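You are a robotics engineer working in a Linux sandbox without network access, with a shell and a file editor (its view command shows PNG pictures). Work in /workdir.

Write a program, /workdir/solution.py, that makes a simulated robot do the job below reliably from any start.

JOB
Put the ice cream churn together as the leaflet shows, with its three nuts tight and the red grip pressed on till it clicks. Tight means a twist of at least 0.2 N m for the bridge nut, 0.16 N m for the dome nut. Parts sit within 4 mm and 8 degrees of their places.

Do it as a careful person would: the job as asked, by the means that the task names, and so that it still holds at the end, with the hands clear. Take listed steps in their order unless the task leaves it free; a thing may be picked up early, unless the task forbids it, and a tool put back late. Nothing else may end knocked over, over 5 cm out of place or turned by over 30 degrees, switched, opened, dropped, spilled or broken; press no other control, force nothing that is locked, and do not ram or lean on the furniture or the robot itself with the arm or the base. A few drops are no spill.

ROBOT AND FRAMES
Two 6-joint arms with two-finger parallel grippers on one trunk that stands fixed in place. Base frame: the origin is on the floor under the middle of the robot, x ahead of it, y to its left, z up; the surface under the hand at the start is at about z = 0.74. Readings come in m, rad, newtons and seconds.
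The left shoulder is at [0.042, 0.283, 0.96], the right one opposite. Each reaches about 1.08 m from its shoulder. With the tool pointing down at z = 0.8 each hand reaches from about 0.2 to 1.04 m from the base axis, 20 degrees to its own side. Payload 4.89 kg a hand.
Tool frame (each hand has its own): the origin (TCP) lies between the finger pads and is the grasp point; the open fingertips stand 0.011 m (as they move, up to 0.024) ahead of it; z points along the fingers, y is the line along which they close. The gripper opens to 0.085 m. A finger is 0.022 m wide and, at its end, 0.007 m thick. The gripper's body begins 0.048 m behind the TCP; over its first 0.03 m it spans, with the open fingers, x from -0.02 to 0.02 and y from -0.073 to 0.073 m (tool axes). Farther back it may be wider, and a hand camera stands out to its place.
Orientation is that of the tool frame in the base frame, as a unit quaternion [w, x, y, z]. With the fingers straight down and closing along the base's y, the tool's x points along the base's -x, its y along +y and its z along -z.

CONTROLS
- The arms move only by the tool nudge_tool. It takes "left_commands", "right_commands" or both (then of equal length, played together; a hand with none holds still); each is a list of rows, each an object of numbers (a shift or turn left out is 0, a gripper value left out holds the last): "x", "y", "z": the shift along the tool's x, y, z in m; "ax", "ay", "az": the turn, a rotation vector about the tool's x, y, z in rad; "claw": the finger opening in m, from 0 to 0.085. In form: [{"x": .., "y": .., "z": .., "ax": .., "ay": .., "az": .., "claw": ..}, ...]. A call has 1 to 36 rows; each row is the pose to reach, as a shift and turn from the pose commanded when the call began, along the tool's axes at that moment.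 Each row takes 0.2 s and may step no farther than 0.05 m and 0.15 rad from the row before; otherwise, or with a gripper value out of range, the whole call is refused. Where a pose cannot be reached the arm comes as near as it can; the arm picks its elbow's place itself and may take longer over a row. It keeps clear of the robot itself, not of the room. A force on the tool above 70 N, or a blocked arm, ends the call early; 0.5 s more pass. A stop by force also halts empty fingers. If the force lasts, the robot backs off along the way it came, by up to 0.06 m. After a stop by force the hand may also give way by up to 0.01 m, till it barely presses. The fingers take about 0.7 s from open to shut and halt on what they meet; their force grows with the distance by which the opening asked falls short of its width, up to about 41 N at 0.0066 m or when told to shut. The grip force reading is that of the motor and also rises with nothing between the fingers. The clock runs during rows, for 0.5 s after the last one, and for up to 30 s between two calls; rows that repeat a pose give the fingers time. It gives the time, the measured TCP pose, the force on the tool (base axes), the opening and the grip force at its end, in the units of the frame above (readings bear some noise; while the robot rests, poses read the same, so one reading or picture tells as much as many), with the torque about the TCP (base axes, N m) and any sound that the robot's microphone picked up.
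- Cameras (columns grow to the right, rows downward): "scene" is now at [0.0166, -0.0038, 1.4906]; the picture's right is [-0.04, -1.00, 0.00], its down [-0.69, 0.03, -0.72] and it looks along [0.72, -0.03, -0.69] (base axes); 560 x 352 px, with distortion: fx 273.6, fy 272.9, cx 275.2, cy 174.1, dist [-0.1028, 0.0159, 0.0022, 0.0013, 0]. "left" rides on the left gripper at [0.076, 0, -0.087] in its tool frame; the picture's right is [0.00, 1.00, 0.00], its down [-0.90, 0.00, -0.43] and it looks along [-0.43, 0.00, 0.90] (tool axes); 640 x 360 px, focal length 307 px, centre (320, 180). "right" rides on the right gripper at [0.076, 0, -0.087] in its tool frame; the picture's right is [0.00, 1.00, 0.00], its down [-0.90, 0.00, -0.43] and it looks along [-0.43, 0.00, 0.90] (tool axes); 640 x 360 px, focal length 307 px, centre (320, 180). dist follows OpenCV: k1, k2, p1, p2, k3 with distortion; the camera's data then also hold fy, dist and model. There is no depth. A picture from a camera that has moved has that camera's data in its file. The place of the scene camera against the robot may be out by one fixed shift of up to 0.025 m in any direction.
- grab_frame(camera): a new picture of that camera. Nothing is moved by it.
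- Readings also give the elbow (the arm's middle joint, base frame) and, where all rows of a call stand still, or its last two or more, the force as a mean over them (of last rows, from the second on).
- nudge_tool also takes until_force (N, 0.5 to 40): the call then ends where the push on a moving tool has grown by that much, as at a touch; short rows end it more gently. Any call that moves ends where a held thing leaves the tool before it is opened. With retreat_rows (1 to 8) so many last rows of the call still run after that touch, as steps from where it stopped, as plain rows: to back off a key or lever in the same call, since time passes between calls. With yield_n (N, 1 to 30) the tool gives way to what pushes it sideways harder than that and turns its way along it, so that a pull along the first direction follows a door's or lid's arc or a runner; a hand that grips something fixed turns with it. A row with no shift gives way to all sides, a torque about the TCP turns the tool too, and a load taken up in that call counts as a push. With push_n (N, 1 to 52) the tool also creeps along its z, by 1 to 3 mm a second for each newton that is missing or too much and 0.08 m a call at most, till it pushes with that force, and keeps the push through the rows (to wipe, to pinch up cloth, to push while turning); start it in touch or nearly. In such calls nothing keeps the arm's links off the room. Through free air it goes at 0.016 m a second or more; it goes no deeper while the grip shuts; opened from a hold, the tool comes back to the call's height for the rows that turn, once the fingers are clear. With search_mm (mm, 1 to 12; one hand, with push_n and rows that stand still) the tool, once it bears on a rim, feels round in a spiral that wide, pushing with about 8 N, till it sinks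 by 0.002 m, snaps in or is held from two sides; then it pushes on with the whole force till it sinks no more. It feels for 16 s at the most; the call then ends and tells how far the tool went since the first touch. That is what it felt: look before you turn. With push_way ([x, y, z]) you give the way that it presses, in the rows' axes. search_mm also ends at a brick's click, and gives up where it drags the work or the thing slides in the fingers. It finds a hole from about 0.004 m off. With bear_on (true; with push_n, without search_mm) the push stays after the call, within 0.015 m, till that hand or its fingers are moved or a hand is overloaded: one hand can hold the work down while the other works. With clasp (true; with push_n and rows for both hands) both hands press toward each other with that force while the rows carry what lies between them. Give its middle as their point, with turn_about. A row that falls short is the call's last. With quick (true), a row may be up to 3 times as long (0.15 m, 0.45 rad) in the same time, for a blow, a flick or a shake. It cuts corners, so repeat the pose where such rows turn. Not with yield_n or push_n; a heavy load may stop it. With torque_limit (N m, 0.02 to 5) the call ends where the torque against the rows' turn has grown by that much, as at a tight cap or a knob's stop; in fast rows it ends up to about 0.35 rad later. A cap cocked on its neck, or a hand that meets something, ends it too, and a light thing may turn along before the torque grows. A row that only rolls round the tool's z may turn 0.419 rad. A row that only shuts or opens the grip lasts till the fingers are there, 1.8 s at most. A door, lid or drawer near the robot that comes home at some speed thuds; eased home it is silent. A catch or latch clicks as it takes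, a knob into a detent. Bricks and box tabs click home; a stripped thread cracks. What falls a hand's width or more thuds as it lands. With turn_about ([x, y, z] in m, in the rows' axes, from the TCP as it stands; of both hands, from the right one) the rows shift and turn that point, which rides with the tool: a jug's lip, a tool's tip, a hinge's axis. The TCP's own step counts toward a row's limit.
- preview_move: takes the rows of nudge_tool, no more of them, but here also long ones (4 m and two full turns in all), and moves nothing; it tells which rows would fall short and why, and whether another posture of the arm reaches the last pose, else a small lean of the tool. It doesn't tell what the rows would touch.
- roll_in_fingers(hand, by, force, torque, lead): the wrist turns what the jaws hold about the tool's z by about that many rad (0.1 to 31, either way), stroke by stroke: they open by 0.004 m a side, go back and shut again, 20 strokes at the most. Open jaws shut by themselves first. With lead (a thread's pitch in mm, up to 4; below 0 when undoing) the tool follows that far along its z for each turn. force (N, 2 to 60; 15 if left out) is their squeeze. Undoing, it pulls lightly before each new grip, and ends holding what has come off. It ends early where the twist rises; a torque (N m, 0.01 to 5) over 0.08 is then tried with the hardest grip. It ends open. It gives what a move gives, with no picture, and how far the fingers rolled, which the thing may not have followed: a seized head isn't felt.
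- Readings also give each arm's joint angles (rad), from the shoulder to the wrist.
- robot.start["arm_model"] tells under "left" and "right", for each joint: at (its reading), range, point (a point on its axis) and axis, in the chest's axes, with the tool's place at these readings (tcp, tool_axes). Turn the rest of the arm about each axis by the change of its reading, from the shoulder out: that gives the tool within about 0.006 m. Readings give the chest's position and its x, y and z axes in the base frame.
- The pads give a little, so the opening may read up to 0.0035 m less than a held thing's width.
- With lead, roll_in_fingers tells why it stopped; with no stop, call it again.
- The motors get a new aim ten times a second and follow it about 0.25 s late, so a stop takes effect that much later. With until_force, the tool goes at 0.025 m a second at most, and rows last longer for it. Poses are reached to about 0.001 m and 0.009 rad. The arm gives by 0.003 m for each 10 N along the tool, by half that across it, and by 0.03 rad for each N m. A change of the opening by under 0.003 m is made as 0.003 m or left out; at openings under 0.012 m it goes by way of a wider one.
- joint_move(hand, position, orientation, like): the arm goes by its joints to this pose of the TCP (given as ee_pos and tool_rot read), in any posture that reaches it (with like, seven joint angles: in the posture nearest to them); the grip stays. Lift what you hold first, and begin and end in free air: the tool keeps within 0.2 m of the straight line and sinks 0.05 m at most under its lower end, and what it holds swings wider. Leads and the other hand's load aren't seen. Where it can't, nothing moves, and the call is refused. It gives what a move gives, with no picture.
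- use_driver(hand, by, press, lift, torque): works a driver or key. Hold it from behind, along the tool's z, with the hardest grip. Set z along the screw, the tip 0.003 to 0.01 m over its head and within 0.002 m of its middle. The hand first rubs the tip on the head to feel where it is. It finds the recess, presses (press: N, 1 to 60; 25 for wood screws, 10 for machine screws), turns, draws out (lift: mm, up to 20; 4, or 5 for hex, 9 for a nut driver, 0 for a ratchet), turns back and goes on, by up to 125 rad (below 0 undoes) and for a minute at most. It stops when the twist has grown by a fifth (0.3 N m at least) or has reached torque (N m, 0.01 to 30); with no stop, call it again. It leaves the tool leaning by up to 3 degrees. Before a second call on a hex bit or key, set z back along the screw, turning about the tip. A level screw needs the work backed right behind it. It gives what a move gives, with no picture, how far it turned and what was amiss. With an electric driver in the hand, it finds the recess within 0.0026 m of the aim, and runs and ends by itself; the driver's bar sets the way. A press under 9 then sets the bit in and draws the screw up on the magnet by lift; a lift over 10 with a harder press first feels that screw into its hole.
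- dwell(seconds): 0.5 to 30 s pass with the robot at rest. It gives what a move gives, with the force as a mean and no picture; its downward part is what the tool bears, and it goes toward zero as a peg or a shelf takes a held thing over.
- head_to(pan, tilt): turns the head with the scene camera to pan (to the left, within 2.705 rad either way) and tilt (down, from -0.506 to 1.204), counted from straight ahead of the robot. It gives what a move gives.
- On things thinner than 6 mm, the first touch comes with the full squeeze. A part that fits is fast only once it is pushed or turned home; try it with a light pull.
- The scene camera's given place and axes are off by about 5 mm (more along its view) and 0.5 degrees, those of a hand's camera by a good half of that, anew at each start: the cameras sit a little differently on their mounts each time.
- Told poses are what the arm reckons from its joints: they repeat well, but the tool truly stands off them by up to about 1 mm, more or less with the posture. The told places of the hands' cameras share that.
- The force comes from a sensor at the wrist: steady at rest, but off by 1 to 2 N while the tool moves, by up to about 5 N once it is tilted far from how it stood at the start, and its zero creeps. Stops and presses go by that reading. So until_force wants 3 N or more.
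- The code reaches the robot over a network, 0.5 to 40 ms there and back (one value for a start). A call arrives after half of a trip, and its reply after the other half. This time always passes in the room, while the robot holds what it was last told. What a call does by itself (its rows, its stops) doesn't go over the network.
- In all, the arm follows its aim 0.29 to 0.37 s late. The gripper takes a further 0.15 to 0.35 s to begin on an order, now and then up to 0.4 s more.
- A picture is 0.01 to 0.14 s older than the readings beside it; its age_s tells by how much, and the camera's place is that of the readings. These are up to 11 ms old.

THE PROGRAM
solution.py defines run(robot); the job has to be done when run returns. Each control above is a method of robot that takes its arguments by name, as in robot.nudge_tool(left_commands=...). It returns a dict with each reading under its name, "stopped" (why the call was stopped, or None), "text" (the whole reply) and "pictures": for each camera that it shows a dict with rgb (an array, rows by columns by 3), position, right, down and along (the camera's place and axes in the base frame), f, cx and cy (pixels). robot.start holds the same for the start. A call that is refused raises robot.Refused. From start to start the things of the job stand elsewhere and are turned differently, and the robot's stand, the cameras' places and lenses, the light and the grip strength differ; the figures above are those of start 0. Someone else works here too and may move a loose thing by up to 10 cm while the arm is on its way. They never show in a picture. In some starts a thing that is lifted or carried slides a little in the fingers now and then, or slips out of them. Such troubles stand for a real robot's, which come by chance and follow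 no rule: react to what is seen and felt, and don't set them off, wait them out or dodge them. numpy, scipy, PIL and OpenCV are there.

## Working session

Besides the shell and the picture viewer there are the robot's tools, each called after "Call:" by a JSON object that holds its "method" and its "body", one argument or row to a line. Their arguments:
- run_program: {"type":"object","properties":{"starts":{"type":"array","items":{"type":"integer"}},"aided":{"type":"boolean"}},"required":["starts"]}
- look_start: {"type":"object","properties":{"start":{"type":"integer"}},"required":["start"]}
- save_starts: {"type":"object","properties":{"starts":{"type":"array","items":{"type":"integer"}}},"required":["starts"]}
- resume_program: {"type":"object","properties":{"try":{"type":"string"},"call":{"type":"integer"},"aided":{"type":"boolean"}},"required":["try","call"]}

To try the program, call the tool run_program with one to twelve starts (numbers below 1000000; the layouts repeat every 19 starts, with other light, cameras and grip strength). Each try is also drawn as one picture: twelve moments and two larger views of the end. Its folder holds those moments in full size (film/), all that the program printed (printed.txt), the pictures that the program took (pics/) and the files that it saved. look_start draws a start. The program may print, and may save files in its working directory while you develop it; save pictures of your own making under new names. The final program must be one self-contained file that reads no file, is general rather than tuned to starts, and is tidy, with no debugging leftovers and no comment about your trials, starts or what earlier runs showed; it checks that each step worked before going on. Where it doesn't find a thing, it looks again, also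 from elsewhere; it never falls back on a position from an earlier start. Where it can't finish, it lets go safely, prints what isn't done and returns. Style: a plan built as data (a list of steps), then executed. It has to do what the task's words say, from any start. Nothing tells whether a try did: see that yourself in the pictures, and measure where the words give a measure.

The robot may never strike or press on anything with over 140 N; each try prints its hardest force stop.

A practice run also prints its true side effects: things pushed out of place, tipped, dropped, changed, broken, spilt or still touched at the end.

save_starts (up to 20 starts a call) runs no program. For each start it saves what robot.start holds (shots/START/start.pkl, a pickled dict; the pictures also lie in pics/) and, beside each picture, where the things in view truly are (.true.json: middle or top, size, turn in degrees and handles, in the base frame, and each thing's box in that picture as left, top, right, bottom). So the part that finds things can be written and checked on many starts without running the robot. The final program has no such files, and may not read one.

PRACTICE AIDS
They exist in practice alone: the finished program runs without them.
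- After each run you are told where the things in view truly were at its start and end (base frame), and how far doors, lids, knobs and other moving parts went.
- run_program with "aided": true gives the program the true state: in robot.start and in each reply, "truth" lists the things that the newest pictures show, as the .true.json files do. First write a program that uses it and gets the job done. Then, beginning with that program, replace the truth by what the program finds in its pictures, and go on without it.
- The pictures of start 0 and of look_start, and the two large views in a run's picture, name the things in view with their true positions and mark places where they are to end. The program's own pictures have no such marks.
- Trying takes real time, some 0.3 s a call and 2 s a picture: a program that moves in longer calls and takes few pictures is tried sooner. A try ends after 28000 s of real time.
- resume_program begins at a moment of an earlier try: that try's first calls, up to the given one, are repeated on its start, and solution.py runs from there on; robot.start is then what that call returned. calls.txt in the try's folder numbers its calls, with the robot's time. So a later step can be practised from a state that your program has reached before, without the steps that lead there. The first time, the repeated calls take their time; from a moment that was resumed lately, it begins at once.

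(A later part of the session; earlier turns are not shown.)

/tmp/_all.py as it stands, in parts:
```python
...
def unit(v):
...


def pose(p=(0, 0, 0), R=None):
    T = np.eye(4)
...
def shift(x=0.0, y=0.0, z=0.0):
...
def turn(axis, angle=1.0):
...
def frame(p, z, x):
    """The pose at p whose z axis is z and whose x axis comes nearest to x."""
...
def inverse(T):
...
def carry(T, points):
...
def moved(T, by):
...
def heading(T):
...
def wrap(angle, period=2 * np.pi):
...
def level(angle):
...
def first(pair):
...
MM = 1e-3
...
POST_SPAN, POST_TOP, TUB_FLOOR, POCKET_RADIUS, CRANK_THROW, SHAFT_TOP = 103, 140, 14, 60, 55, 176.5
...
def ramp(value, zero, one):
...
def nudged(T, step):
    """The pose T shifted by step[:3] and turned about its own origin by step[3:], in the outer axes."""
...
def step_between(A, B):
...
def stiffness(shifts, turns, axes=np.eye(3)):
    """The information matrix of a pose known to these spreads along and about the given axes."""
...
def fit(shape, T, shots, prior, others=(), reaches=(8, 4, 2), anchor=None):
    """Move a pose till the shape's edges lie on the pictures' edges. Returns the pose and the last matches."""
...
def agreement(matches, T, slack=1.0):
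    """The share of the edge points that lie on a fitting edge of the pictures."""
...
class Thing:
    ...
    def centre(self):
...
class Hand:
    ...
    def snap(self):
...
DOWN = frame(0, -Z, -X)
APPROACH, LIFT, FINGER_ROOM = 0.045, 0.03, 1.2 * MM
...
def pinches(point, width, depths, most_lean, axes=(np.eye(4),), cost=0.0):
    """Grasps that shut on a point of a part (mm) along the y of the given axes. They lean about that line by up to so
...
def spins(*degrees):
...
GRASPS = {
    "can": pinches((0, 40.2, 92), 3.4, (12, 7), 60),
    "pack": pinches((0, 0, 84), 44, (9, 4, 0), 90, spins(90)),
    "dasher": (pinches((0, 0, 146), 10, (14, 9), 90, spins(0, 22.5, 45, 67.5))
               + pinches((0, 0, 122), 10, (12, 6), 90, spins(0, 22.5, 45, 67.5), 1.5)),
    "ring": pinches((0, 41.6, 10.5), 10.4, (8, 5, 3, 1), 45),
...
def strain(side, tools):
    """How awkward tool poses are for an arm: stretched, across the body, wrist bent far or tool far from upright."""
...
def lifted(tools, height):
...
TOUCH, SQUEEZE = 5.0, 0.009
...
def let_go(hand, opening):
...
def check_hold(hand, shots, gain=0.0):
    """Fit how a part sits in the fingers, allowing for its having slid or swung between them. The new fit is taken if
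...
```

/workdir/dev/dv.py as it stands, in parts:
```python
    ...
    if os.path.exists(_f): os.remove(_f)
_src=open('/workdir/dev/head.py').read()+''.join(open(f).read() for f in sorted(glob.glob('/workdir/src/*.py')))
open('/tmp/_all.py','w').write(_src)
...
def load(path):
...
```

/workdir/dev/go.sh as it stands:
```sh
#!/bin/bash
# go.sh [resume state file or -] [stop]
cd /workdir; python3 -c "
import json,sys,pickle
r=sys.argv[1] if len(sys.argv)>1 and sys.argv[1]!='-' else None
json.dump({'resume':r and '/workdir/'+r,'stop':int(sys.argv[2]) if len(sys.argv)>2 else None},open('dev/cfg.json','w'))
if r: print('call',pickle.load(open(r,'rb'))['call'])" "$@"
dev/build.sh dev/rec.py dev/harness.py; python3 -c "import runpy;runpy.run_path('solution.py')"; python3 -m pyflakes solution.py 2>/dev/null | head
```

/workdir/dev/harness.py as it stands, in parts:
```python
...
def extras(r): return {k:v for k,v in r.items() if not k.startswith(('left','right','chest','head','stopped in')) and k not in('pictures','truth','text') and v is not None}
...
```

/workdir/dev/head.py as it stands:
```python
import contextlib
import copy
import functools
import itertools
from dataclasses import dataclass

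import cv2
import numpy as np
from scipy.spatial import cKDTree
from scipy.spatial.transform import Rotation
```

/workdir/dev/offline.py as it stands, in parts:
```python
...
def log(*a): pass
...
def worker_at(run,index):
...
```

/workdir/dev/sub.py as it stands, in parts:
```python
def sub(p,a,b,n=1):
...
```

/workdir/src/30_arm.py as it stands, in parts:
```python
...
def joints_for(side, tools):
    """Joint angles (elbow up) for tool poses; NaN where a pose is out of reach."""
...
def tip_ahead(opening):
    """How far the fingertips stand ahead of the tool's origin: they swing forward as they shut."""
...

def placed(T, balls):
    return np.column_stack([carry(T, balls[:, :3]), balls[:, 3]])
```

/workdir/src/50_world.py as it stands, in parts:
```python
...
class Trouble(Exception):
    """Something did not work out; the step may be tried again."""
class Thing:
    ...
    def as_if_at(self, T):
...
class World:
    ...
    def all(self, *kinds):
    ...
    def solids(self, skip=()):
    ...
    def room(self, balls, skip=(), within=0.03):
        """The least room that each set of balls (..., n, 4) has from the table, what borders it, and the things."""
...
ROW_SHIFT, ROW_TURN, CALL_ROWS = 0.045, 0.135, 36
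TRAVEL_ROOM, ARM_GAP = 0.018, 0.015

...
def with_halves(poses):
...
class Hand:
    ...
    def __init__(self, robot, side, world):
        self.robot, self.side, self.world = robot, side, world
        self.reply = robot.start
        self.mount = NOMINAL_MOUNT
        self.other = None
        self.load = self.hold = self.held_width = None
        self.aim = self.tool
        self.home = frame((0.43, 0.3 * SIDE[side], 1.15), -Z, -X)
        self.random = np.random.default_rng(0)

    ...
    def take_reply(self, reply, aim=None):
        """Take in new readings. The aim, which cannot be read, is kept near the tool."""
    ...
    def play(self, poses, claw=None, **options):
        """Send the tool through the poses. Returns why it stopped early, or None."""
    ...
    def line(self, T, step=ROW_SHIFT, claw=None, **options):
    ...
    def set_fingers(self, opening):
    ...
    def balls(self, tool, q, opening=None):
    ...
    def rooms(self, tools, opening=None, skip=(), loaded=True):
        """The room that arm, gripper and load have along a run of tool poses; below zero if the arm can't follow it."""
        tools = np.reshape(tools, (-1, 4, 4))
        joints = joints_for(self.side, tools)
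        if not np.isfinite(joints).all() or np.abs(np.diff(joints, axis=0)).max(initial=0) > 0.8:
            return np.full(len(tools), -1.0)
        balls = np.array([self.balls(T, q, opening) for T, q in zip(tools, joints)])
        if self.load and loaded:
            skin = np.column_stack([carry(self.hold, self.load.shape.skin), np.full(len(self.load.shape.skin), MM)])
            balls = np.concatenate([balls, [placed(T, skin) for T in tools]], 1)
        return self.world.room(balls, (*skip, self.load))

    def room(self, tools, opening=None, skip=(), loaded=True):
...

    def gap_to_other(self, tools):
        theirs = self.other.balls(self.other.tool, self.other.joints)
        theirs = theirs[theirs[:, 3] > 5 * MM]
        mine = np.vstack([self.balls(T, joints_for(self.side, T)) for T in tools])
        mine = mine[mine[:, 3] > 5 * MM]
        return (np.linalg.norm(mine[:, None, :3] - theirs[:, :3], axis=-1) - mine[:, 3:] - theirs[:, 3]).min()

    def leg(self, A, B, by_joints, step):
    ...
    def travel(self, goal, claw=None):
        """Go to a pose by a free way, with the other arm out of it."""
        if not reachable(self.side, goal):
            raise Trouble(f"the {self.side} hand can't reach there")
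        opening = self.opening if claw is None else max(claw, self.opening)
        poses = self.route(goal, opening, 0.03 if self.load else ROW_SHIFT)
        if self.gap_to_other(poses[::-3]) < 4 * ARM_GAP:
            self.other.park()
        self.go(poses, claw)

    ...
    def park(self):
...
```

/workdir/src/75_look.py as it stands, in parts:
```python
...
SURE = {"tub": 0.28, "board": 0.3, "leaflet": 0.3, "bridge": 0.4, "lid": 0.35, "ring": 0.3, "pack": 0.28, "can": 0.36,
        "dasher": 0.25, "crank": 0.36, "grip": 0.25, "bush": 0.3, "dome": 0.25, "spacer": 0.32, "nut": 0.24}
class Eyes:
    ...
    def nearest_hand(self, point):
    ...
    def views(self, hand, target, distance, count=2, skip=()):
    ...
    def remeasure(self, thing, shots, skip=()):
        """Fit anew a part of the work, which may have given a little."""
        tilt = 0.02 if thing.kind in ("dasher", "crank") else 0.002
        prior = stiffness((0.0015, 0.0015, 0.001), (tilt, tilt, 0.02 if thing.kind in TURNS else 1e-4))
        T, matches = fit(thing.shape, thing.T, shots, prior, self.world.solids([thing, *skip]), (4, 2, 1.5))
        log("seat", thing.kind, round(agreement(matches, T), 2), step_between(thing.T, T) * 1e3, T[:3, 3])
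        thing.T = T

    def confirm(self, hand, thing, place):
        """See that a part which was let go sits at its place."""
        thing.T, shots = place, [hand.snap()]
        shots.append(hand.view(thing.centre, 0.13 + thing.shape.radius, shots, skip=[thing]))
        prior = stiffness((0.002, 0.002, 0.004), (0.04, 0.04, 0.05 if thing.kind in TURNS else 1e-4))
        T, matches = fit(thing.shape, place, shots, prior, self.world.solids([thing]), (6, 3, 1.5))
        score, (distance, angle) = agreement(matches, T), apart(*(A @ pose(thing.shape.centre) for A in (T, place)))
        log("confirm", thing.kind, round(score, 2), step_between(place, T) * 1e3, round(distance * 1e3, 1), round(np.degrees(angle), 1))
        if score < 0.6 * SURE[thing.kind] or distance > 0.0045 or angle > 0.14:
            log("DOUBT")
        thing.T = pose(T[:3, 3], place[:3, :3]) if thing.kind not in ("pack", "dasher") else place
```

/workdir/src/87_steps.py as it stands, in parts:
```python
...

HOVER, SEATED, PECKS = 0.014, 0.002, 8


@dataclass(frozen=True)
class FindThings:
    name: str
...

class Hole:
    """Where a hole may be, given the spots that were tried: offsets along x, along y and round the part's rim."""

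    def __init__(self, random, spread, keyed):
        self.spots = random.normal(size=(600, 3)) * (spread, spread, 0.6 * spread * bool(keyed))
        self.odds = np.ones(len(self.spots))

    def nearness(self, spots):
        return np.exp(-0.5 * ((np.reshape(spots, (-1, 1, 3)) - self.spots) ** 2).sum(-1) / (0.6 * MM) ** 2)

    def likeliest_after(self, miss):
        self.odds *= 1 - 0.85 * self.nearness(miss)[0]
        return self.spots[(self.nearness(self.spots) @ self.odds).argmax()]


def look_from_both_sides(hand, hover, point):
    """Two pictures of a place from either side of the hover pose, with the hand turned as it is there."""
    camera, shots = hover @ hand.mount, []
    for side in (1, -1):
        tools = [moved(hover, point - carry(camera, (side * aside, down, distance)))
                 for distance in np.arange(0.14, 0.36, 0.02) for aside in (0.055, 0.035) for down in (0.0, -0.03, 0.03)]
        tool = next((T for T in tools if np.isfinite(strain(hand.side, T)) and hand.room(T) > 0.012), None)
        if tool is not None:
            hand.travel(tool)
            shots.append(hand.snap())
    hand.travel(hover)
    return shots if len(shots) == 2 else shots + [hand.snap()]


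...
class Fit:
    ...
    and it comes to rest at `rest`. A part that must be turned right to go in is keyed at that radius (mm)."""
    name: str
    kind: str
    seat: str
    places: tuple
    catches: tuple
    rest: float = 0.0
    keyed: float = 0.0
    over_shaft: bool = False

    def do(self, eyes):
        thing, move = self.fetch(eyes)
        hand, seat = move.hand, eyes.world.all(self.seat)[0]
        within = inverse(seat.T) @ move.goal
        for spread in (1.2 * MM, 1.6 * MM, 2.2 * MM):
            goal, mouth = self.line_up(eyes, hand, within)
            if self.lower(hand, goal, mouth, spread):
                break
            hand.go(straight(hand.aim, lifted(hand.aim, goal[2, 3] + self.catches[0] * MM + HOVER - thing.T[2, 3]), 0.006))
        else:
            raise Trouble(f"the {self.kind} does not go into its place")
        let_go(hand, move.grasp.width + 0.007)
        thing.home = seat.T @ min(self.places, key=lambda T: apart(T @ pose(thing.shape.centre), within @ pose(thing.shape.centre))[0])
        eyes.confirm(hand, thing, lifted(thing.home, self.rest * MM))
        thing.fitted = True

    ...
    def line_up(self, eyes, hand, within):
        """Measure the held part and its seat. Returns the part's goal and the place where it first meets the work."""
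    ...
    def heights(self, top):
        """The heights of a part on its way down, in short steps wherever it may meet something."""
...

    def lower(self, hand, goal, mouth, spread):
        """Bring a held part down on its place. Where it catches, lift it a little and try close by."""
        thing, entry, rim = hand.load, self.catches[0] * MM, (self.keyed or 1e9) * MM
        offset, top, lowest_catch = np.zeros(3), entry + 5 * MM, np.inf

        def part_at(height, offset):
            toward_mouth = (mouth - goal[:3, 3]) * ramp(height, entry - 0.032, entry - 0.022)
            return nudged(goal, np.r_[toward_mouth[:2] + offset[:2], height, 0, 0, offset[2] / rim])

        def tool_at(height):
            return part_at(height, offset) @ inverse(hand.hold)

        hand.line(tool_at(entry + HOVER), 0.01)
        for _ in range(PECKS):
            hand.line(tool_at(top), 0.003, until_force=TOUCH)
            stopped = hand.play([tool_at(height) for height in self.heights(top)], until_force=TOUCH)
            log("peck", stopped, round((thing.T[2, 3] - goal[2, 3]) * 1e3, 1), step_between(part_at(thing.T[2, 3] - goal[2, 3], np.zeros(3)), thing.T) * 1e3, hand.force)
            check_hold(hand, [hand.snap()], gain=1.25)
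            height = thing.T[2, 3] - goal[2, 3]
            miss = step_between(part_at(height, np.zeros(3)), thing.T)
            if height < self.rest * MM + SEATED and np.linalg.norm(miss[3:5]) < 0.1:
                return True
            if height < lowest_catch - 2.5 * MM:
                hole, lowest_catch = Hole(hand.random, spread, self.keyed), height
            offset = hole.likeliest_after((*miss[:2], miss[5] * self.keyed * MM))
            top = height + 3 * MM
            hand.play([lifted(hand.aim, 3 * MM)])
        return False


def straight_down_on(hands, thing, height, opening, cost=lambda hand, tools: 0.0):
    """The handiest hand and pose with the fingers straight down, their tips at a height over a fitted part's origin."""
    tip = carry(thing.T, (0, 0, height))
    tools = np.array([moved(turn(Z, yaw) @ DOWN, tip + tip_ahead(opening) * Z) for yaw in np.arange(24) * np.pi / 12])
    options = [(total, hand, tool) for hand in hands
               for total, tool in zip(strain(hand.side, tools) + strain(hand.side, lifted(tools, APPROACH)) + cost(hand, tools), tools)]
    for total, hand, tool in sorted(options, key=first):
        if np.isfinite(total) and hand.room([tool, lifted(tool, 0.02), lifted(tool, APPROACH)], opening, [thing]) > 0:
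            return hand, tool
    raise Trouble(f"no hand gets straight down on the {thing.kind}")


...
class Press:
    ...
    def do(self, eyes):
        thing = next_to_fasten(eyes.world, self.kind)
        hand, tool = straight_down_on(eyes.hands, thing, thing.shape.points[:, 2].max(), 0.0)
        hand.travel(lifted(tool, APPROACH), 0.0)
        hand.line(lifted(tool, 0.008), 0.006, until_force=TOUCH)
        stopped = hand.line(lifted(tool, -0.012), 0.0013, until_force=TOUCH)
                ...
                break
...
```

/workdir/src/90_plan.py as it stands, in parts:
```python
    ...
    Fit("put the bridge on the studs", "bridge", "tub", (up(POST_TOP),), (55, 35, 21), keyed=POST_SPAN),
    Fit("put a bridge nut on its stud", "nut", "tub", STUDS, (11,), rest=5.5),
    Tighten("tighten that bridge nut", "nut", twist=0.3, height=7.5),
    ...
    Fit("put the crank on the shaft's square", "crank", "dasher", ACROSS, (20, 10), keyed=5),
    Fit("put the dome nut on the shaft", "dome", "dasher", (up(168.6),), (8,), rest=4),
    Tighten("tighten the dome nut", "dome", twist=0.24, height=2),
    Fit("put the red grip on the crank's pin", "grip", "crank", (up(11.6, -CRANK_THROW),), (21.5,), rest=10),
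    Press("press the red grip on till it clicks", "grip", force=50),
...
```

```bash
cd /workdir; python3 - <<'E'
import pickle
S=pickle.load(open('runs/014_start38/shots.pkl','rb'))
print(len(S))
for p in S:
    if p['tag'].split()[0] in('17','18','19'):
        print(p['call'],p['tag'],[(t['name'],t['centre'],t.get('turn'),t.get('tilt')) for t in p['truth'] if t['name'] in('churn crank','dome nut','churn dasher')])
print([t for t in S[-1]['truth'] if t['name'] in('churn crank','dome nut','crank grip')])
E
```

```text
286
723 17 crank [('churn dasher', [0.699, 0.066, 0.846], None, 1), ('churn crank', [0.856, -0.424, 0.764], None, 0), ('dome nut', [0.87, -0.174, 0.758], None, 0)]
725 17 crank [('churn dasher', [0.699, 0.066, 0.846], None, 1), ('churn crank', [0.856, -0.424, 0.764], None, 0), ('dome nut', [0.87, -0.174, 0.758], None, 0)]
727 17 crank [('churn dasher', [0.699, 0.066, 0.846], None, 1), ('churn crank', [0.856, -0.424, 0.764], None, 0), ('dome nut', [0.87, -0.174, 0.758], None, 0)]
734 17 crank [('churn dasher', [0.699, 0.066, 0.846], None, 1), ('churn crank', [0.85, -0.4, 0.764], None, 0), ('dome nut', [0.87, -0.174, 0.758], None, 0)]
736 17 crank [('churn dasher', [0.699, 0.066, 0.846], None, 1), ('churn crank', [0.85, -0.4, 0.764], None, 0), ('dome nut', [0.87, -0.174, 0.758], None, 0)]
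739 17 crank [('churn dasher', [0.699, 0.066, 0.846], None, 1), ('churn crank', [0.85, -0.4, 0.764], None, 0), ('dome nut', [0.87, -0.174, 0.758], None, 0)]
741 17 crank [('churn dasher', [0.699, 0.066, 0.846], None, 1), ('churn crank', [0.85, -0.4, 0.764], None, 0), ('dome nut', [0.87, -0.174, 0.758], None, 0)]
743 17 crank [('churn dasher', [0.699, 0.066, 0.846], None, 1), ('churn crank', [0.85, -0.4, 0.764], None, 0), ('dome nut', [0.87, -0.174, 0.758], None, 0)]
745 17 crank [('churn dasher', [0.699, 0.066, 0.846], None, 1), ('churn crank', [0.85, -0.4, 0.764], None, 0), ('dome nut', [0.87, -0.174, 0.758], None, 0)]
751 17 crank [('churn dasher', [0.699, 0.066, 0.846], None, 1), ('churn crank', [0.751, 0.044, 0.96], None, 1), ('dome nut', [0.87, -0.174, 0.758], None, 0)]
753 17 crank [('churn dasher', [0.699, 0.066, 0.846], None, 1), ('churn crank', [0.644, 0.068, 0.958], None, 1), ('dome nut', [0.87, -0.174, 0.758], None, 0)]
758 17 crank [('churn dasher', [0.699, 0.066, 0.846], None, 1), ('churn crank', [0.693, 0.041, 0.947], None, 10), ('dome nut', [0.87, -0.174, 0.758], None, 0)]
762 17 crank [('churn dasher', [0.699, 0.066, 0.846], None, 0), ('churn crank', [0.694, 0.04, 0.93], None, 2), ('dome nut', [0.87, -0.174, 0.758], None, 0)]
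765 17 crank [('churn dasher', [0.699, 0.065, 0.846], None, 0), ('churn crank', [0.693, 0.038, 0.929], None, 6), ('dome nut', [0.87, -0.174, 0.758], None, 0)]
769 17 crank [('churn dasher', [0.699, 0.065, 0.846], None, 0), ('churn crank', [0.693, 0.038, 0.929], None, 6), ('dome nut', [0.87, -0.174, 0.758], None, 0)]
771 18 dome [('churn dasher', [0.699, 0.065, 0.846], None, 0), ('churn crank', [0.693, 0.038, 0.929], None, 6), ('dome nut', [0.87, -0.174, 0.758], None, 0)]
774 18 dome [('churn dasher', [0.699, 0.065, 0.846], None, 0), ('churn crank', [0.693, 0.038, 0.929], None, 6), ('dome nut', [0.87, -0.174, 0.758], None, 0)]
776 18 dome [('churn dasher', [0.699, 0.065, 0.846], None, 0), ('churn crank', [0.693, 0.038, 0.929], None, 6), ('dome nut', [0.87, -0.174, 0.758], None, 0)]
782 18 dome [('churn dasher', [0.699, 0.065, 0.846], None, 0), ('churn crank', [0.693, 0.038, 0.929], None, 6), ('dome nut', [0.686, 0.003, 0.973], None, 0)]
784 18 dome [('churn dasher', [0.699, 0.065, 0.846], None, 0), ('churn crank', [0.693, 0.038, 0.929], None, 6), ('dome nut', [0.743, 0.1, 0.953], None, 0)]
789 18 dome [('churn dasher', [0.699, 0.065, 0.846], None, 0), ('churn crank', [0.693, 0.039, 0.929], None, 6), ('dome nut', [0.699, 0.067, 0.945], None, 1)]
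793 18 dome [('churn dasher', [0.699, 0.065, 0.846], None, 0), ('churn crank', [0.694, 0.038, 0.928], None, 7), ('dome nut', [0.698, 0.065, 0.942], None, 0)]
797 18 dome [('churn dasher', [0.699, 0.066, 0.846], None, 0), ('churn crank', [0.695, 0.039, 0.928], None, 6), ('dome nut', [0.699, 0.066, 0.942], None, 0)]
801 18 dome [('churn dasher', [0.699, 0.065, 0.846], None, 0), ('churn crank', [0.695, 0.038, 0.928], None, 6), ('dome nut', [0.699, 0.065, 0.942], None, 0)]
805 18 dome [('churn dasher', [0.699, 0.066, 0.846], None, 0), ('churn crank', [0.694, 0.039, 0.928], None, 6), ('dome nut', [0.699, 0.066, 0.942], None, 0)]
809 18 dome [('churn dasher', [0.698, 0.065, 0.846], None, 0), ('churn crank', [0.693, 0.039, 0.929], None, 6), ('dome nut', [0.698, 0.066, 0.942], None, 0)]
813 18 dome [('churn dasher', [0.699, 0.065, 0.846], None, 0), ('churn crank', [0.695, 0.038, 0.928], None, 6), ('dome nut', [0.7, 0.065, 0.942], None, 0)]
817 18 dome [('churn dasher', [0.698, 0.065, 0.846], None, 0), ('churn crank', [0.694, 0.038, 0.928], None, 6), ('dome nut', [0.701, 0.066, 0.945], None, 0)]
821 18 dome [('churn dasher', [0.698, 0.065, 0.846], None, 0), ('churn crank', [0.694, 0.038, 0.928], None, 7), ('dome nut', [0.684, 0.001, 0.972], None, 0)]
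823 18 dome [('churn dasher', [0.698, 0.065, 0.846], None, 0), ('churn crank', [0.694, 0.038, 0.928], None, 7), ('dome nut', [0.74, 0.099, 0.957], None, 0)]
828 18 dome [('churn dasher', [0.699, 0.065, 0.846], None, 0), ('churn crank', [0.695, 0.038, 0.928], None, 6), ('dome nut', [0.699, 0.064, 0.942], None, 0)]
832 18 dome [('churn dasher', [0.698, 0.065, 0.846], None, 0), ('churn crank', [0.694, 0.039, 0.928], None, 6), ('dome nut', [0.698, 0.065, 0.942], None, 0)]
836 18 dome [('churn dasher', [0.699, 0.065, 0.846], None, 0), ('churn crank', [0.695, 0.038, 0.928], None, 7), ('dome nut', [0.7, 0.064, 0.942], None, 0)]
840 18 dome [('churn dasher', [0.699, 0.065, 0.846], None, 1), ('churn crank', [0.694, 0.037, 0.928], None, 7), ('dome nut', [0.698, 0.064, 0.942], None, 1)]
844 18 dome [('churn dasher', [0.698, 0.065, 0.846], None, 1), ('churn crank', [0.693, 0.038, 0.928], None, 7), ('dome nut', [0.697, 0.064, 0.942], None, 1)]
848 18 dome [('churn dasher', [0.698, 0.065, 0.846], None, 1), ('churn crank', [0.693, 0.038, 0.928], None, 7), ('dome nut', [0.7, 0.064, 0.944], None, 2)]
852 18 dome [('churn dasher', [0.698, 0.065, 0.846], None, 1), ('churn crank', [0.693, 0.038, 0.928], None, 6), ('dome nut', [0.699, 0.063, 0.944], None, 1)]
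856 18 dome [('churn dasher', [0.698, 0.065, 0.846], None, 1), ('churn crank', [0.693, 0.038, 0.928], None, 7), ('dome nut', [0.699, 0.065, 0.945], None, 2)]
860 18 dome [('churn dasher', [0.698, 0.065, 0.846], None, 1), ('churn crank', [0.693, 0.038, 0.928], None, 7), ('dome nut', [0.683, -0.001, 0.971], None, 2)]
862 18 dome [('churn dasher', [0.698, 0.065, 0.846], None, 1), ('churn crank', [0.693, 0.038, 0.928], None, 7), ('dome nut', [0.741, 0.096, 0.956], None, 2)]
867 18 dome [('churn dasher', [0.698, 0.065, 0.846], None, 0), ('churn crank', [0.694, 0.038, 0.929], None, 6), ('dome nut', [0.697, 0.065, 0.942], None, 0)]
870 18 dome [('churn dasher', [0.698, 0.065, 0.846], None, 0), ('churn crank', [0.694, 0.038, 0.928], None, 6), ('dome nut', [0.697, 0.065, 0.942], None, 0)]
872 18 dome [('churn dasher', [0.698, 0.065, 0.846], None, 0), ('churn crank', [0.694, 0.038, 0.928], None, 6), ('dome nut', [0.697, 0.065, 0.942], None, 0)]
876 19 dome [('churn dasher', [0.698, 0.065, 0.846], None, 0), ('churn crank', [0.694, 0.038, 0.928], None, 6), ('dome nut', [0.697, 0.065, 0.942], None, 0)]
878 19 dome [('churn dasher', [0.698, 0.065, 0.846], None, 0), ('churn crank', [0.694, 0.038, 0.928], None, 6), ('dome nut', [0.697, 0.065, 0.942], None, 0)]
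889 19 dome [('churn dasher', [0.699, 0.067, 0.846], None, 0), ('churn crank', [0.723, 0.079, 0.928], None, 6), ('dome nut', [0.699, 0.067, 0.941], None, 0)]
891 19 dome [('churn dasher', [0.699, 0.067, 0.846], None, 0), ('churn crank', [0.723, 0.079, 0.928], None, 6), ('dome nut', [0.699, 0.067, 0.941], None, 0)]
894 19 dome [('churn dasher', [0.699, 0.067, 0.846], None, 0), ('churn crank', [0.723, 0.079, 0.928], None, 6), ('dome nut', [0.699, 0.067, 0.941], None, 0)]
896 19 dome [('churn dasher', [0.699, 0.067, 0.846], None, 0), ('churn crank', [0.723, 0.079, 0.928], None, 6), ('dome nut', [0.699, 0.067, 0.941], None, 0)]
907 19 dome [('churn dasher', [0.697, 0.065, 0.846], None, 1), ('churn crank', [0.671, 0.057, 0.928], None, 7), ('dome nut', [0.696, 0.066, 0.941], None, 1)]
909 19 dome [('churn dasher', [0.697, 0.065, 0.846], None, 1), ('churn crank', [0.671, 0.057, 0.928], None, 7), ('dome nut', [0.696, 0.066, 0.941], None, 1)]
912 19 dome [('churn dasher', [0.697, 0.065, 0.846], None, 1), ('churn crank', [0.671, 0.057, 0.928], None, 7), ('dome nut', [0.696, 0.066, 0.941], None, 1)]
914 19 dome [('churn dasher', [0.697, 0.065, 0.846], None, 1), ('churn crank', [0.671, 0.057, 0.928], None, 7), ('dome nut', [0.696, 0.066, 0.941], None, 1)]
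925 19 dome [('churn dasher', [0.698, 0.066, 0.846], None, 0), ('churn crank', [0.725, 0.075, 0.928], None, 7), ('dome nut', [0.699, 0.066, 0.94], None, 0)]
927 19 dome [('churn dasher', [0.698, 0.066, 0.846], None, 0), ('churn crank', [0.725, 0.075, 0.928], None, 7), ('dome nut', [0.699, 0.066, 0.94], None, 0)]
930 19 dome [('churn dasher', [0.698, 0.066, 0.846], None, 0), ('churn crank', [0.725, 0.075, 0.928], None, 7), ('dome nut', [0.699, 0.066, 0.94], None, 0)]
932 19 dome [('churn dasher', [0.698, 0.066, 0.846], None, 0), ('churn crank', [0.725, 0.075, 0.928], None, 7), ('dome nut', [0.699, 0.066, 0.94], None, 0)]
943 19 dome [('churn dasher', [0.698, 0.065, 0.846], None, 0), ('churn crank', [0.694, 0.038, 0.928], None, 6), ('dome nut', [0.698, 0.065, 0.939], None, 0)]
945 19 dome [('churn dasher', [0.698, 0.065, 0.846], None, 0), ('churn crank', [0.694, 0.038, 0.928], None, 6), ('dome nut', [0.698, 0.065, 0.939], None, 0)]
[{'name': 'churn crank', 'centre': [0.694, 0.038, 0.928], 'size': [0.078, 0.025, 0.033], 'yaw': -96.0, 'tilt': 6, 'foot_top_z': [0.908, 0.949]}, {'name': 'dome nut', 'centre': [0.698, 0.065, 0.939], 'size': [0.024, 0.024, 0.02], 'yaw': 1.0, 'tilt': 0, 'foot_top_z': [0.93, 0.949]}]
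```

```bash
cd /workdir; cat dev/stat.py; python3 dev/stat.py 014 | cut -c1-420
```

```text
import re,sys,glob,collections
import numpy as np
rows=collections.defaultdict(list)
for f in sorted(sum([glob.glob(f'/workdir/runs/{p}*/log.txt') for p in sys.argv[1:]],[])):
    st=f.split('start')[1].split('/')[0]; cur=None; pecks=[]
    for l in open(f):
        m=re.match(r'\[\d+\] == (\d+)',l)
        if m: cur=int(m[1]); pecks=[]
        m=re.match(r'\[\d+\] peck .*? (-?[\d.]+) \[([^\]]*)\]',l)
        if m: pecks.append((float(m[1]),[float(x) for x in m[2].split()]))
        m=re.match(r'\[\d+\] confirm (\w+) ([\d.]+) \[([^\]]*)\] ([\d.]+) ([\d.]+)',l)
        if m:
            z=float(m[3].split()[2]); 
            rows[m[1]+('' if pecks else '*')].append('%s:%s%s|%.2f z%.1f %smm %s°'%(st,('%dx '%len(pecks) if len(pecks)>1 else ''),pecks[-1][0] if pecks else '',float(m[2]),z,m[4],m[5])); pecks=[]
for k,v in rows.items(): print(k,'  '.join(v))
can 29:0.2|0.74 z0.1 0.3mm 0.1°  30:0.2|0.72 z0.0 0.7mm 0.2°  31:0.6|0.72 z0.4 1.2mm 0.2°  33:0.5|0.74 z0.3 1.5mm 0.1°  38:0.0|0.71 z0.2 0.7mm 0.1°
pack 29:-0.4|0.68 z-0.0 0.8mm 0.4°  30:-0.0|0.66 z-0.5 1.0mm 1.0°  30:-1.6|0.59 z-1.1 1.4mm 1.4°  30:0.4|0.63 z-0.2 0.5mm 0.6°  30:1.1|0.61 z0.6 0.8mm 0.8°  31:4.1|0.72 z0.0 1.2mm 0.3°  31:-0.0|0.66 z-0.3 1.0mm 0.7°  31:2x 0.6|0.68 z0.4 1.0mm 0.6°  31:-0.2|0.62 z-1.3 1.5mm 1.7°  33:9x -0.1|0.68 z0.2 0.9mm 0.3°  33:0.4|0.71 z0.3 1.3mm 0.4°  33:0.1|0.68 z0.1 0.5mm 1.4°  33:0.0|0.63 z-0.4 0.6mm 1.7°  38:-0.6|0.66 z-0.6 
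dasher 30:0.7|0.53 z0.4 0.5mm 0.3°  31:0.9|0.43 z0.3 0.4mm 0.3°  33:0.4|0.37 z0.2 0.7mm 0.2°  38:0.4|0.49 z0.1 0.6mm 0.3°
ring 30:0.9|0.71 z0.6 1.3mm 0.2°  31:0.2|0.70 z0.6 0.9mm 0.3°  33:4x 0.8|0.75 z0.6 1.4mm 0.1°  38:0.4|0.72 z0.7 1.5mm 0.3°
lid 30:-0.1|0.73 z-1.0 1.0mm 1.4°  31:-0.6|0.71 z-0.4 0.7mm 1.6°  33:-0.5|0.74 z-0.2 1.3mm 2.0°  38:-0.4|0.72 z-0.4 0.9mm 1.1°
bridge 30:0.6|0.72 z0.2 0.7mm 1.3°  31:0.0|0.69 z0.2 0.3mm 0.4°  33:2.5|0.74 z-0.3 0.9mm 0.4°  38:-0.2|0.68 z0.1 0.5mm 1.6°
nut 30:3x 4.2|0.48 z1.3 1.3mm 1.5°  30:9x 5.2|0.50 z0.4 0.7mm 1.3°  31:6.8|0.48 z0.7 1.1mm 0.8°  31:5x 3.1|0.43 z0.9 1.2mm 2.3°  33:3.6|0.46 z0.6 1.0mm 2.3°  33:3x 5.5|0.52 z1.2 1.4mm 2.1°  38:4.5|0.45 z0.8 1.1mm 3.5°  38:6.5|0.48 z0.5 0.6mm 1.0°
nut* 30:|0.47 z-0.1 0.4mm 2.4°  30:|0.47 z-0.4 0.9mm 1.8°  31:|0.41 z0.2 0.9mm 1.8°  31:|0.44 z0.2 0.5mm 1.7°  33:|0.41 z0.9 1.1mm 1.8°  33:|0.48 z1.0 1.0mm 2.0°  38:|0.42 z0.4 1.4mm 0.9°  38:|0.46 z-0.1 0.7mm 0.7°
bush 30:6x -0.4|0.57 z1.2 1.3mm 3.4°  33:7x -0.7|0.51 z1.2 1.5mm 3.1°  38:0.5|0.54 z1.1 1.1mm 4.2°
spacer 30:-0.1|0.56 z0.9 1.0mm 3.5°  33:-0.7|0.50 z0.8 1.2mm 3.5°  38:-0.2|0.53 z1.0 1.4mm 1.9°
crank 30:1.1|0.54 z1.2 2.9mm 6.4°  33:-0.2|0.59 z0.6 3.4mm 6.3°  38:2x 0.1|0.60 z1.0 3.4mm 6.5°
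dome 33:74x 5.9|0.50 z2.7 3.1mm 4.1°  38:17x 5.9|0.46 z1.8 1.8mm 1.8°
dome* 33:|0.26 z0.5 1.3mm 1.6°  33:|0.38 z5.2 5.3mm 2.1°  33:|0.26 z-0.5 2.0mm 1.0°  33:|0.42 z3.5 4.2mm 0.5°  38:|0.28 z1.3 3.6mm 3.0°  38:|0.48 z3.9 4.1mm 0.8°  38:|0.28 z0.4 3.1mm 3.6°  38:|0.49 z3.7 4.0mm 2.1°
```

```bash
cd /workdir; cat dev/sub.py; cp -r src old/src_0330; cat > src/86_crank.py <<'E'
# ----------------------------------------------------------------------------- steadying and swinging the crank

FORKS = pinches((-CRANK_THROW, 0, 26), 6.4, (7,), 90, spins(0, 20, -20, 40, -40))
FORK_OPEN, FORK_SLACK = 0.024, 0.0095


def plan_fork(hands, crank, swing=0.0, keep_off=None):
    """The handiest hand, and its poses with the fingers either side of the crank's pin as that swings by an angle."""
    arc = np.array([crank.T @ turn(Z, angle) for angle in np.linspace(0, swing, 1 + int(np.ceil(abs(swing) / 0.06)))])
    options = [(strain(hand.side, arc @ fork.at).max() + strain(hand.side, arc @ fork.at @ shift(z=-APPROACH)).max(), hand, arc @ fork.at)
               for hand in hands for fork in FORKS]
    for cost, hand, tools in sorted(options, key=first):
        if np.isinf(cost):
            break
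        if keep_off is None or gap_between(hand.balls(tools[0], joints_for(hand.side, tools[0]), FORK_OPEN), keep_off) > ARM_GAP:
            way = [tools[0] @ shift(z=-APPROACH), *tools, tools[-1] @ shift(z=-APPROACH)]
            if min(hand.room(with_halves(way), FORK_OPEN, [crank]), hand.room(tools[0], FORK_OPEN)) > FINGER_ROOM:
                return hand, tools
    return None


@contextlib.contextmanager
def pin_forked(hand, tool):
    """Keep the crank's pin between a hand's fingers, loosely enough for the crank to settle."""
    hand.travel(tool @ shift(z=-APPROACH), FORK_OPEN)
    try:
        stopped = hand.line(tool, 0.004, until_force=TOUCH) or hand.set_fingers(0.0)
        log("forked", stopped, hand.opening, hand.force)
        if stopped or not 0.002 < hand.opening < FORK_SLACK:
            raise Trouble("the fingers missed the crank's pin")
        hand.set_fingers(FORK_SLACK)
        hand.steadying = True
        yield
    finally:
        hand.steadying = False
        let_go(hand, FORK_OPEN)


def swing_crank(eyes, crank, angle):
    plan = plan_fork(eyes.hands, crank, angle)
    if not plan:
        raise Trouble("no hand can swing the crank")
    hand, tools = plan
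    with pin_forked(hand, tools[0]):
        hand.play([*tools, tools[-1]], until_force=12)
        crank.T = crank.T @ turn(Z, angle)
    eyes.measure_crank()


def plan_steadying(crank, screwers):
    """For one of the hands' ways to screw on the shaft, how the other hand steadies the crank and how far that has to
    be swung first."""
    for swing in np.radians(sorted(range(-150, 181, 30), key=abs)):
        for hand, tool in screwers:
            joints = joints_for(hand.side, tool)
            swept = np.vstack([hand.balls(tool @ turn(Z, k * np.pi / 8), joints, 0.036) for k in range(16)])
            with crank.as_if_at(crank.T @ turn(Z, swing)):
                plan = plan_fork([hand.other], crank, keep_off=swept)
            if plan and (not swing or plan_fork([hand, hand.other], crank, swing)):
                return swing, hand, tool, plan[1][0]
    raise Trouble("no hand can steady the crank")


E
python3 - <<'E'
exec(open('dev/sub.py').read())
sub('dev/head.py','from scipy.spatial import cKDTree\n','from scipy.spatial import cKDTree\nfrom scipy.spatial.distance import cdist\n')
sub('src/30_arm.py','''def placed(T, balls):
    return np.column_stack([carry(T, balls[:, :3]), balls[:, 3]])
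''','''def placed(T, balls):
    return np.column_stack([carry(T, balls[:, :3]), balls[:, 3]])


def gap_between(balls, others):
    return float((cdist(balls[:, :3], others[:, :3]) - balls[:, 3:] - others[:, 3]).min())
''')
sub('src/50_world.py','''        self.other = None
''','''        self.other, self.steadying = None, False
''')
sub('src/50_world.py','''        return self.world.room(balls, (*skip, self.load))
''','''        rooms = self.world.room(balls, (*skip, self.load))
        return np.minimum(rooms, self.gaps_to_other(balls)) if self.other.steadying else rooms
''')
sub('src/50_world.py','''    def gap_to_other(self, tools):
        theirs = self.other.balls(self.other.tool, self.other.joints)
        theirs = theirs[theirs[:, 3] > 5 * MM]
        mine = np.vstack([self.balls(T, joints_for(self.side, T)) for T in tools])
        mine = mine[mine[:, 3] > 5 * MM]
        return (np.linalg.norm(mine[:, None, :3] - theirs[:, :3], axis=-1) - mine[:, 3:] - theirs[:, 3]).min()
''','''    def gaps_to_other(self, ball_sets):
        theirs = self.other.balls(self.other.tool, self.other.joints)
        return [gap_between(balls, theirs) for balls in ball_sets]
''')
sub('src/50_world.py','''        if self.gap_to_other(poses[::-3]) < 4 * ARM_GAP:
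            self.other.park()
''','''        gap = min(self.gaps_to_other(self.balls(T, joints_for(self.side, T)) for T in poses[::-3]))
        if gap < 0.06 and not self.other.steadying:
            self.other.park()
''')
sub('src/50_world.py','TRAVEL_ROOM, ARM_GAP = 0.018, 0.015','TRAVEL_ROOM, ARM_GAP = 0.018, 0.01')
sub('src/75_look.py','''    def confirm(self, hand, thing, place):''','''    def measure_crank(self):
        """See which way the crank points. It may droop on its shaft, but is taken to be level."""
        crank = self.world.all("crank")[0]
        shots = self.views(self.nearest_hand(crank.centre), crank.T[:3, 3], 0.21, skip=[crank])
        prior, others = stiffness(0.0015, (0.06, 0.06, 0.15)), self.world.solids([crank])
        fits = [fit(crank.shape, crank.T @ turn(Z, k * np.pi / 12), shots, prior, others) for k in range(24)]
        score, T = max(((agreement(matches, T), T) for T, matches in fits), key=first)
        log("crank", round(score, 2), step_between(crank.T, T) * 1e3)
        if score < SURE["crank"]:
            raise Trouble("the crank is not to be seen on its shaft")
        crank.T = frame(np.r_[T[:2, 3], crank.T[2, 3]], Z, T[:3, 0])
        return crank

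    def confirm(self, hand, thing, place):''')
s=open('src/87_steps.py').read()
a=s.index('def straight_down_on'); b=s.index('@dataclass(frozen=True)\nclass Press')
s=s[:a]+'''def straight_down_on(hands, thing, height, opening):
    """For each hand that has one, handiest first: a pose straight down with the fingertips at a height over a part."""
    tip = carry(thing.T, (0, 0, height))
    tools = np.array([moved(turn(Z, yaw) @ DOWN, tip + tip_ahead(opening) * Z) for yaw in np.arange(24) * np.pi / 12])
    options = [(cost, hand, tool) for hand in hands
               for cost, tool in zip(strain(hand.side, tools) + strain(hand.side, lifted(tools, APPROACH)), tools)]
    found = {}
    for cost, hand, tool in sorted(options, key=first):
        if np.isfinite(cost) and hand not in found and hand.room([lifted(tool, up) for up in (0, 0.02, APPROACH)], opening, [thing]) > 0:
            found[hand] = tool
    if not found:
        raise Trouble(f"no hand gets straight down on the {thing.kind}")
    return list(found.items())


def next_to_fasten(world, kind):
    return next(thing for thing in world.all(kind) if thing.fitted and not thing.fast)


@dataclass(frozen=True)
class Tighten:
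    """Screw a nut home with the given twist (N m). The fingertips come to a height (mm) over its foot. For a nut on the
    shaft, the other hand keeps the crank from turning along."""
    name: str
    kind: str
    twist: float
    height: float
    on_shaft: bool = False

    def do(self, eyes):
        thing, opening = next_to_fasten(eyes.world, self.kind), GRASPS[self.kind][0].width + 0.012
        screwers = straight_down_on(eyes.hands, thing, self.height * MM, opening)
        (hand, tool), steadied = screwers[0], contextlib.nullcontext()
        if self.on_shaft:
            crank = eyes.measure_crank()
            swing, hand, tool, fork = plan_steadying(crank, screwers)
            log("steady", swing, hand.side, fork[:3, 2])
            if swing:
                swing_crank(eyes, crank, swing)
            steadied = pin_forked(hand.other, fork)
        with steadied:
            tight = self.screw(eyes, hand, tool, thing, opening)
        eyes.confirm(hand, thing, thing.home)
        if not tight:
            raise Trouble(f"the {self.kind} did not come tight")
        thing.fast = True

    def screw(self, eyes, hand, tool, thing, opening):
        hand.travel(lifted(tool, APPROACH), opening)
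        before = thing.T
        eyes.remeasure(thing, look_from_both_sides(hand, hand.aim, thing.centre))
        tool = moved(tool, (thing.T[:3, 3] - before[:3, 3]) * (1, 1, 0))
        hand.line(lifted(tool, 0.02), 0.006)
        try:
            if hand.line(tool, 0.003, until_force=TOUCH):
                raise Trouble(f"the fingers do not get round the {self.kind}")
            for _ in range(5):
                reply = hand.robot.roll_in_fingers(hand=hand.side, by=14, force=30, torque=self.twist, lead=1.0)
                hand.take_reply(reply)
                log("rolled", extras(reply), step_between(tool, hand.tool) * 1e3, hand.force)
                if reply["stopped"]:
                    break
        finally:
            let_go(hand, opening)
        return "torque asked" in (reply["stopped"] or "")


@dataclass(frozen=True)
class SwingAcross:
    """Swing the crank till it stands square to the bridge."""
    name: str

    def do(self, eyes):
        crank, bridge = eyes.measure_crank(), eyes.world.all("bridge")[0]
        for _ in range(4):
            off = wrap(heading(bridge.T) + np.pi / 2 - heading(crank.T), np.pi)
            if abs(off) < 0.045:
                return
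            swing_crank(eyes, crank, off + np.sign(off) * 0.025)
        raise Trouble("the crank does not stay across the bridge")


'''+s[b:]
s=s.replace('hand, tool = straight_down_on(eyes.hands, thing, thing.shape.points[:, 2].max(), 0.0)','hand, tool = straight_down_on(eyes.hands, thing, thing.shape.points[:, 2].max(), 0.0)[0]')
open('src/87_steps.py','w').write(s)
sub('src/90_plan.py','''twist=0.24, height=2),
''','''twist=0.24, height=2, on_shaft=True),
    SwingAcross("swing the crank across the bridge"),
''')
E
cat > /tmp/t.py <<'E'
exec(open('/workdir/dev/ev.py').read())
w=worker_at('014_start38',19); W=w.world
crank=W.all('crank')[0]; dome=W.all('dome')[0]
print(crank.T,dome.T,W.all('tub')[0].T)
T0=crank.T
for a in range(0,360,30):
    crank.T=T0@turn(Z,np.radians(a)); t=time.time()
    sc=straight_down_on(w.hands,dome,.002,.035)
    sw,h,tool,fork=plan_steadying(crank,sc)
    print(a,round(np.degrees(sw)),h.side,fork[:3,2],'cam',fork[:3,0],joints_for(h.other.side,fork),round(time.time()-t,1))
E
python3 /tmp/t.py
```

```text
def sub(p,a,b,n=1):
    p='/workdir/'+p; s=open(p).read(); assert a in s,(p,a); open(p,'w').write(s.replace(a,b) if n==0 else s.replace(a,b,n))
[[ 0.206 -0.979 -0.003  0.699]
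 [ 0.979  0.206  0.002  0.066]
 [-0.001 -0.003  1.     0.915]
 [ 0.     0.     0.     1.   ]] [[-0.98  -0.199 -0.008  0.697]
 [ 0.199 -0.98  -0.005  0.065]
 [-0.007 -0.006  1.     0.933]
 [ 0.     0.     0.     1.   ]] [[-0.976 -0.216  0.     0.698]
 [ 0.216 -0.976  0.002  0.066]
 [-0.     0.002  1.     0.74 ]
 [ 0.     0.     0.     1.   ]]
0 0 left [ 0.18   0.847 -0.501] cam [-0.1   -0.491 -0.865] [ 0.132  0.619  1.763  2.906  0.617 -0.958] 0.8
30 0 left [-0.268  0.822 -0.502] cam [ 0.158 -0.477 -0.865] [ 0.117  0.765  1.233  1.671  0.559 -1.954] 0.8
60 0 left [-0.407  0.763 -0.503] cam [ 0.238 -0.443 -0.864] [ 0.146  0.945  0.849  1.268  0.62  -2.192] 0.8
90 -30 left [-0.407  0.763 -0.503] cam [ 0.238 -0.443 -0.864] [ 0.146  0.945  0.849  1.268  0.62  -2.192] 2.3
120 30 right [-0.321 -0.805 -0.499] cam [ 0.189  0.462 -0.866] [-0.039  0.792  1.116  1.293  0.658 -2.304] 4.7
150 0 right [-0.321 -0.805 -0.499] cam [ 0.189  0.462 -0.866] [-0.039  0.792  1.116  1.293  0.658 -2.304] 1.6
180 0 right [-0.456 -0.736 -0.5  ] cam [ 0.267  0.423 -0.866] [-0.033  0.833  1.009  1.078  0.765 -2.501] 1.6
210 0 right [ 0.271 -0.824 -0.498] cam [-0.153  0.474 -0.867] [-0.085  0.488  1.963  2.833  0.566 -1.129] 1.7
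240 0 right [ 0.646 -0.579 -0.497] cam [-0.37   0.332 -0.868] [ 0.076  0.487  2.167  3.599  1.014 -0.365] 1.4
270 0 left [ 0.957  0.136 -0.256] cam [-0.253 -0.038 -0.967] [0.705 0.839 1.74  3.846 2.114 0.158] 0.7
300 0 left [ 0.825  0.268 -0.498] cam [-0.473 -0.157 -0.867] [0.572 0.628 1.893 3.556 1.794 0.127] 0.5
330 0 left [ 0.58   0.644 -0.499] cam [-0.331 -0.374 -0.866] [ 0.296  0.591  1.955  3.525  1.108 -0.296] 0.6
```

```bash
cd /workdir; python3 - <<'E'
import pickle,numpy as np
for st in (30,33,38,31):
    S=pickle.load(open(f'runs/014_start{st}/shots.pkl','rb')); last=None; out=[]
    for p in S:
        i=int(p['tag'].split()[0])
        if 7<=i<=18:
            t={t['name']:t for t in p['truth']}
            if 'churn dasher' in t:
                d=t['churn dasher']; v=(round(d['yaw']),d['tilt'])
                if v!=last: out.append((i,p['call'],*v)); last=v
            if 'churn tub' in t: tub=t['churn tub']['yaw']
    print(st,'tub',tub,out)
E
```

```text
30 tub -152.0 [(7, 174, -92, 0), (7, 185, -62, 0), (8, 221, -61, 0), (15, 424, -62, 0), (15, 432, -65, 1), (15, 436, -64, 1), (15, 440, -63, 1), (15, 444, -65, 0), (17, 496, -64, 0), (18, 522, -64, 1), (18, 530, -63, 1), (18, 557, -62, 1), (18, 585, -59, 1), (18, 596, -53, 1), (18, 653, -52, 1), (18, 692, -51, 1), (18, 731, -50, 1), (18, 739, -51, 1), (18, 788, -49, 1), (18, 808, -48, 1), (18, 827, -46, 1), (18, 831, -45, 1), (18, 839, -46, 1), (18, 866, -43, 1), (18, 927, -41, 1), (18, 943, -43, 1), (18, 966, -42, 0), (18, 970, -42, 1), (18, 990, -43, 1)]
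33 tub -3.0 [(7, 215, 80, 0), (7, 228, 87, 0), (8, 260, 88, 0), (8, 264, 89, 0), (8, 268, 90, 0), (8, 272, 92, 0), (9, 297, 92, 1), (12, 367, 92, 0), (15, 451, 91, 0), (15, 455, 90, 1), (15, 459, 89, 1), (15, 463, 89, 0), (17, 541, 90, 1), (18, 562, 89, 0), (18, 570, 89, 1), (18, 574, 88, 0), (18, 586, 88, 1), (18, 590, 88, 0), (18, 594, 88, 1), (18, 601, 88, 0), (18, 605, 89, 1), (18, 609, 89, 0), (18, 625, 92, 1), (18, 644, 94, 0), (18, 652, 94, 1), (18, 656, 95, 1), (18, 660, 95, 0), (18, 664, 97, 1), (18, 668, 98, 0), (18, 697, 97, 0), (18, 725, 98, 0), (18, 736, 97, 1), (18, 740, 97, 0), (18, 752, 97, 1), (18, 756, 97, 0), (18, 760, 97, 1), (18, 764, 98, 1), (18, 775, 97, 1), (18, 783, 98, 1), (18, 832, 95, 1), (18, 836, 96, 1), (18, 844, 96, 0), (18, 848, 96, 1), (18, 852, 97, 1), (18, 887, 98, 1), (18, 899, 97, 1), (18, 903, 98, 1), (18, 910, 97, 1), (18, 918, 98, 1)]
38 tub -12.0 [(7, 369, -84, 0), (7, 380, -99, 0), (7, 388, -102, 0), (9, 438, -102, 1), (12, 507, -102, 0), (15, 692, -102, 1), (17, 762, -102, 0), (17, 765, -101, 0), (18, 793, -102, 0), (18, 797, -101, 0), (18, 809, -100, 0), (18, 840, -99, 1), (18, 867, -98, 0)]
31 tub -85.0 [(7, 210, 172, 0), (7, 221, -176, 0), (7, 223, -175, 0)]
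```

```bash
cd /workdir; python3 - <<'E'
exec(open('dev/sub.py').read())
s=open('src/87_steps.py').read()
a=s.index('class Hole:'); b=s.index('def look_from_both_sides')
s=s[:a]+'''class Hole:
    """Where a hole may be, given the spots that were tried: offsets along x, along y and round the part's rim."""

    def __init__(self, random, keyed):
        spreads = random.choice((0.9, 1.5, 2.6), (1500, 1)) * MM
        self.spots = random.normal(size=(1500, 3)) * spreads * (1, 1, 0.6 * bool(keyed))
        self.odds = np.ones(len(self.spots))

    def chances(self, tried):
        return np.exp(-(cdist(np.reshape(tried, (-1, 3)), self.spots) / (1.0 * MM)) ** 3)

    def missed(self, spot):
        self.odds *= 1 - 0.9 * self.chances(spot)[0]

    def likeliest(self):
        return self.spots[(self.chances(self.spots) @ self.odds).argmax()]


'''+s[b:]
a=s.index('    def lower(self'); b=s.index('def straight_down_on')
s=s[:a]+'''    def lower(self, hand, goal, mouth, holes):
        """Bring a held part down on its place. Where it catches, lift it a little and try close by. A nut sinks so little
        onto its thread that it first feels for the stud's top, off centre."""
        thing, entry, rim = hand.load, self.catches[0] * MM, (self.keyed or 1e9) * MM
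        offset = 3.5 * MM * self.threaded * unit(hand.aim[:3, 1] * (1, 1, 0))
        top, highest = entry + 5 * MM, -np.inf

        def part_at(height, offset):
            toward_mouth = (mouth - goal[:3, 3]) * ramp(height, entry - 0.032, entry - 0.022)
            return nudged(goal, np.r_[toward_mouth[:2] + offset[:2], height, 0, 0, offset[2] / rim])

        def tool_at(height):
            return part_at(height, offset) @ inverse(hand.hold)

        hand.line(tool_at(entry + HOVER), 0.01)
        for peck in range(PECKS):
            hand.line(tool_at(top), 0.003, until_force=TOUCH)
            stopped = hand.play([tool_at(height) for height in self.heights(top)], until_force=TOUCH)
            log("peck", stopped, round((thing.T[2, 3] - goal[2, 3]) * 1e3, 1), step_between(part_at(thing.T[2, 3] - goal[2, 3], np.zeros(3)), thing.T) * 1e3, hand.force)
            check_hold(hand, [hand.snap()], gain=1.25)
            height = thing.T[2, 3] - goal[2, 3]
            miss, highest = step_between(part_at(height, np.zeros(3)), thing.T), max(highest, height)
            low_enough = highest - 0.5 * (entry - self.rest * MM) if self.threaded else self.rest * MM + SEATED
            if height < min(low_enough, (self.rest + 3) * MM) and np.linalg.norm(miss[3:5]) < 0.1:
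                return True
            hole = holes[min(self.catches, key=lambda catch: abs(catch * MM - height))]
            hole.missed((*miss[:2], miss[5] * self.keyed * MM))
            offset = np.zeros(3) if self.threaded and not peck else hole.likeliest()
            top = max(height, highest * self.threaded) + 3 * MM
            hand.play([lifted(hand.aim, top - height)])
        return False


'''+s[b:]
open('src/87_steps.py','w').write(s)
sub('src/87_steps.py','''    over_shaft: bool = False
''','''    over_shaft: bool = False
    threaded: bool = False
''')
sub('src/87_steps.py','''        for spread in (1.2 * MM, 1.6 * MM, 2.2 * MM):
            goal, mouth = self.line_up(eyes, hand, within)
            if self.lower(hand, goal, mouth, spread):
''','''        holes = {catch: Hole(hand.random, self.keyed) for catch in self.catches}
        for _ in range(4):
            goal, mouth = self.line_up(eyes, hand, within)
            if self.lower(hand, goal, mouth, holes):
''')
sub('src/87_steps.py','HOVER, SEATED, PECKS = 0.014, 0.002, 8','HOVER, SEATED, PECKS = 0.014, 0.002, 10')
sub('src/75_look.py','''step_between(thing.T, T) * 1e3, T[:3, 3])
        thing.T = T
''','''step_between(thing.T, T) * 1e3, T[:3, 3])
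        thing.T = moved(T, (thing.T[2, 3] - T[2, 3]) * Z)
        return agreement(matches, T)
''')
sub('src/75_look.py','''        thing.T = pose(T[:3, 3], place[:3, :3]) if''','''        thing.T = pose(np.r_[T[:2, 3], place[2, 3]], place[:3, :3]) if''')
sub('src/90_plan.py','(11,), rest=5.5)','(10.5,), rest=5.5, threaded=True)',0)
sub('src/90_plan.py','(8,), rest=4)','(8.6,), rest=6.3, threaded=True)')
E
dev/go.sh runs/014_start38/state18.pkl
```

```text
call 769
```

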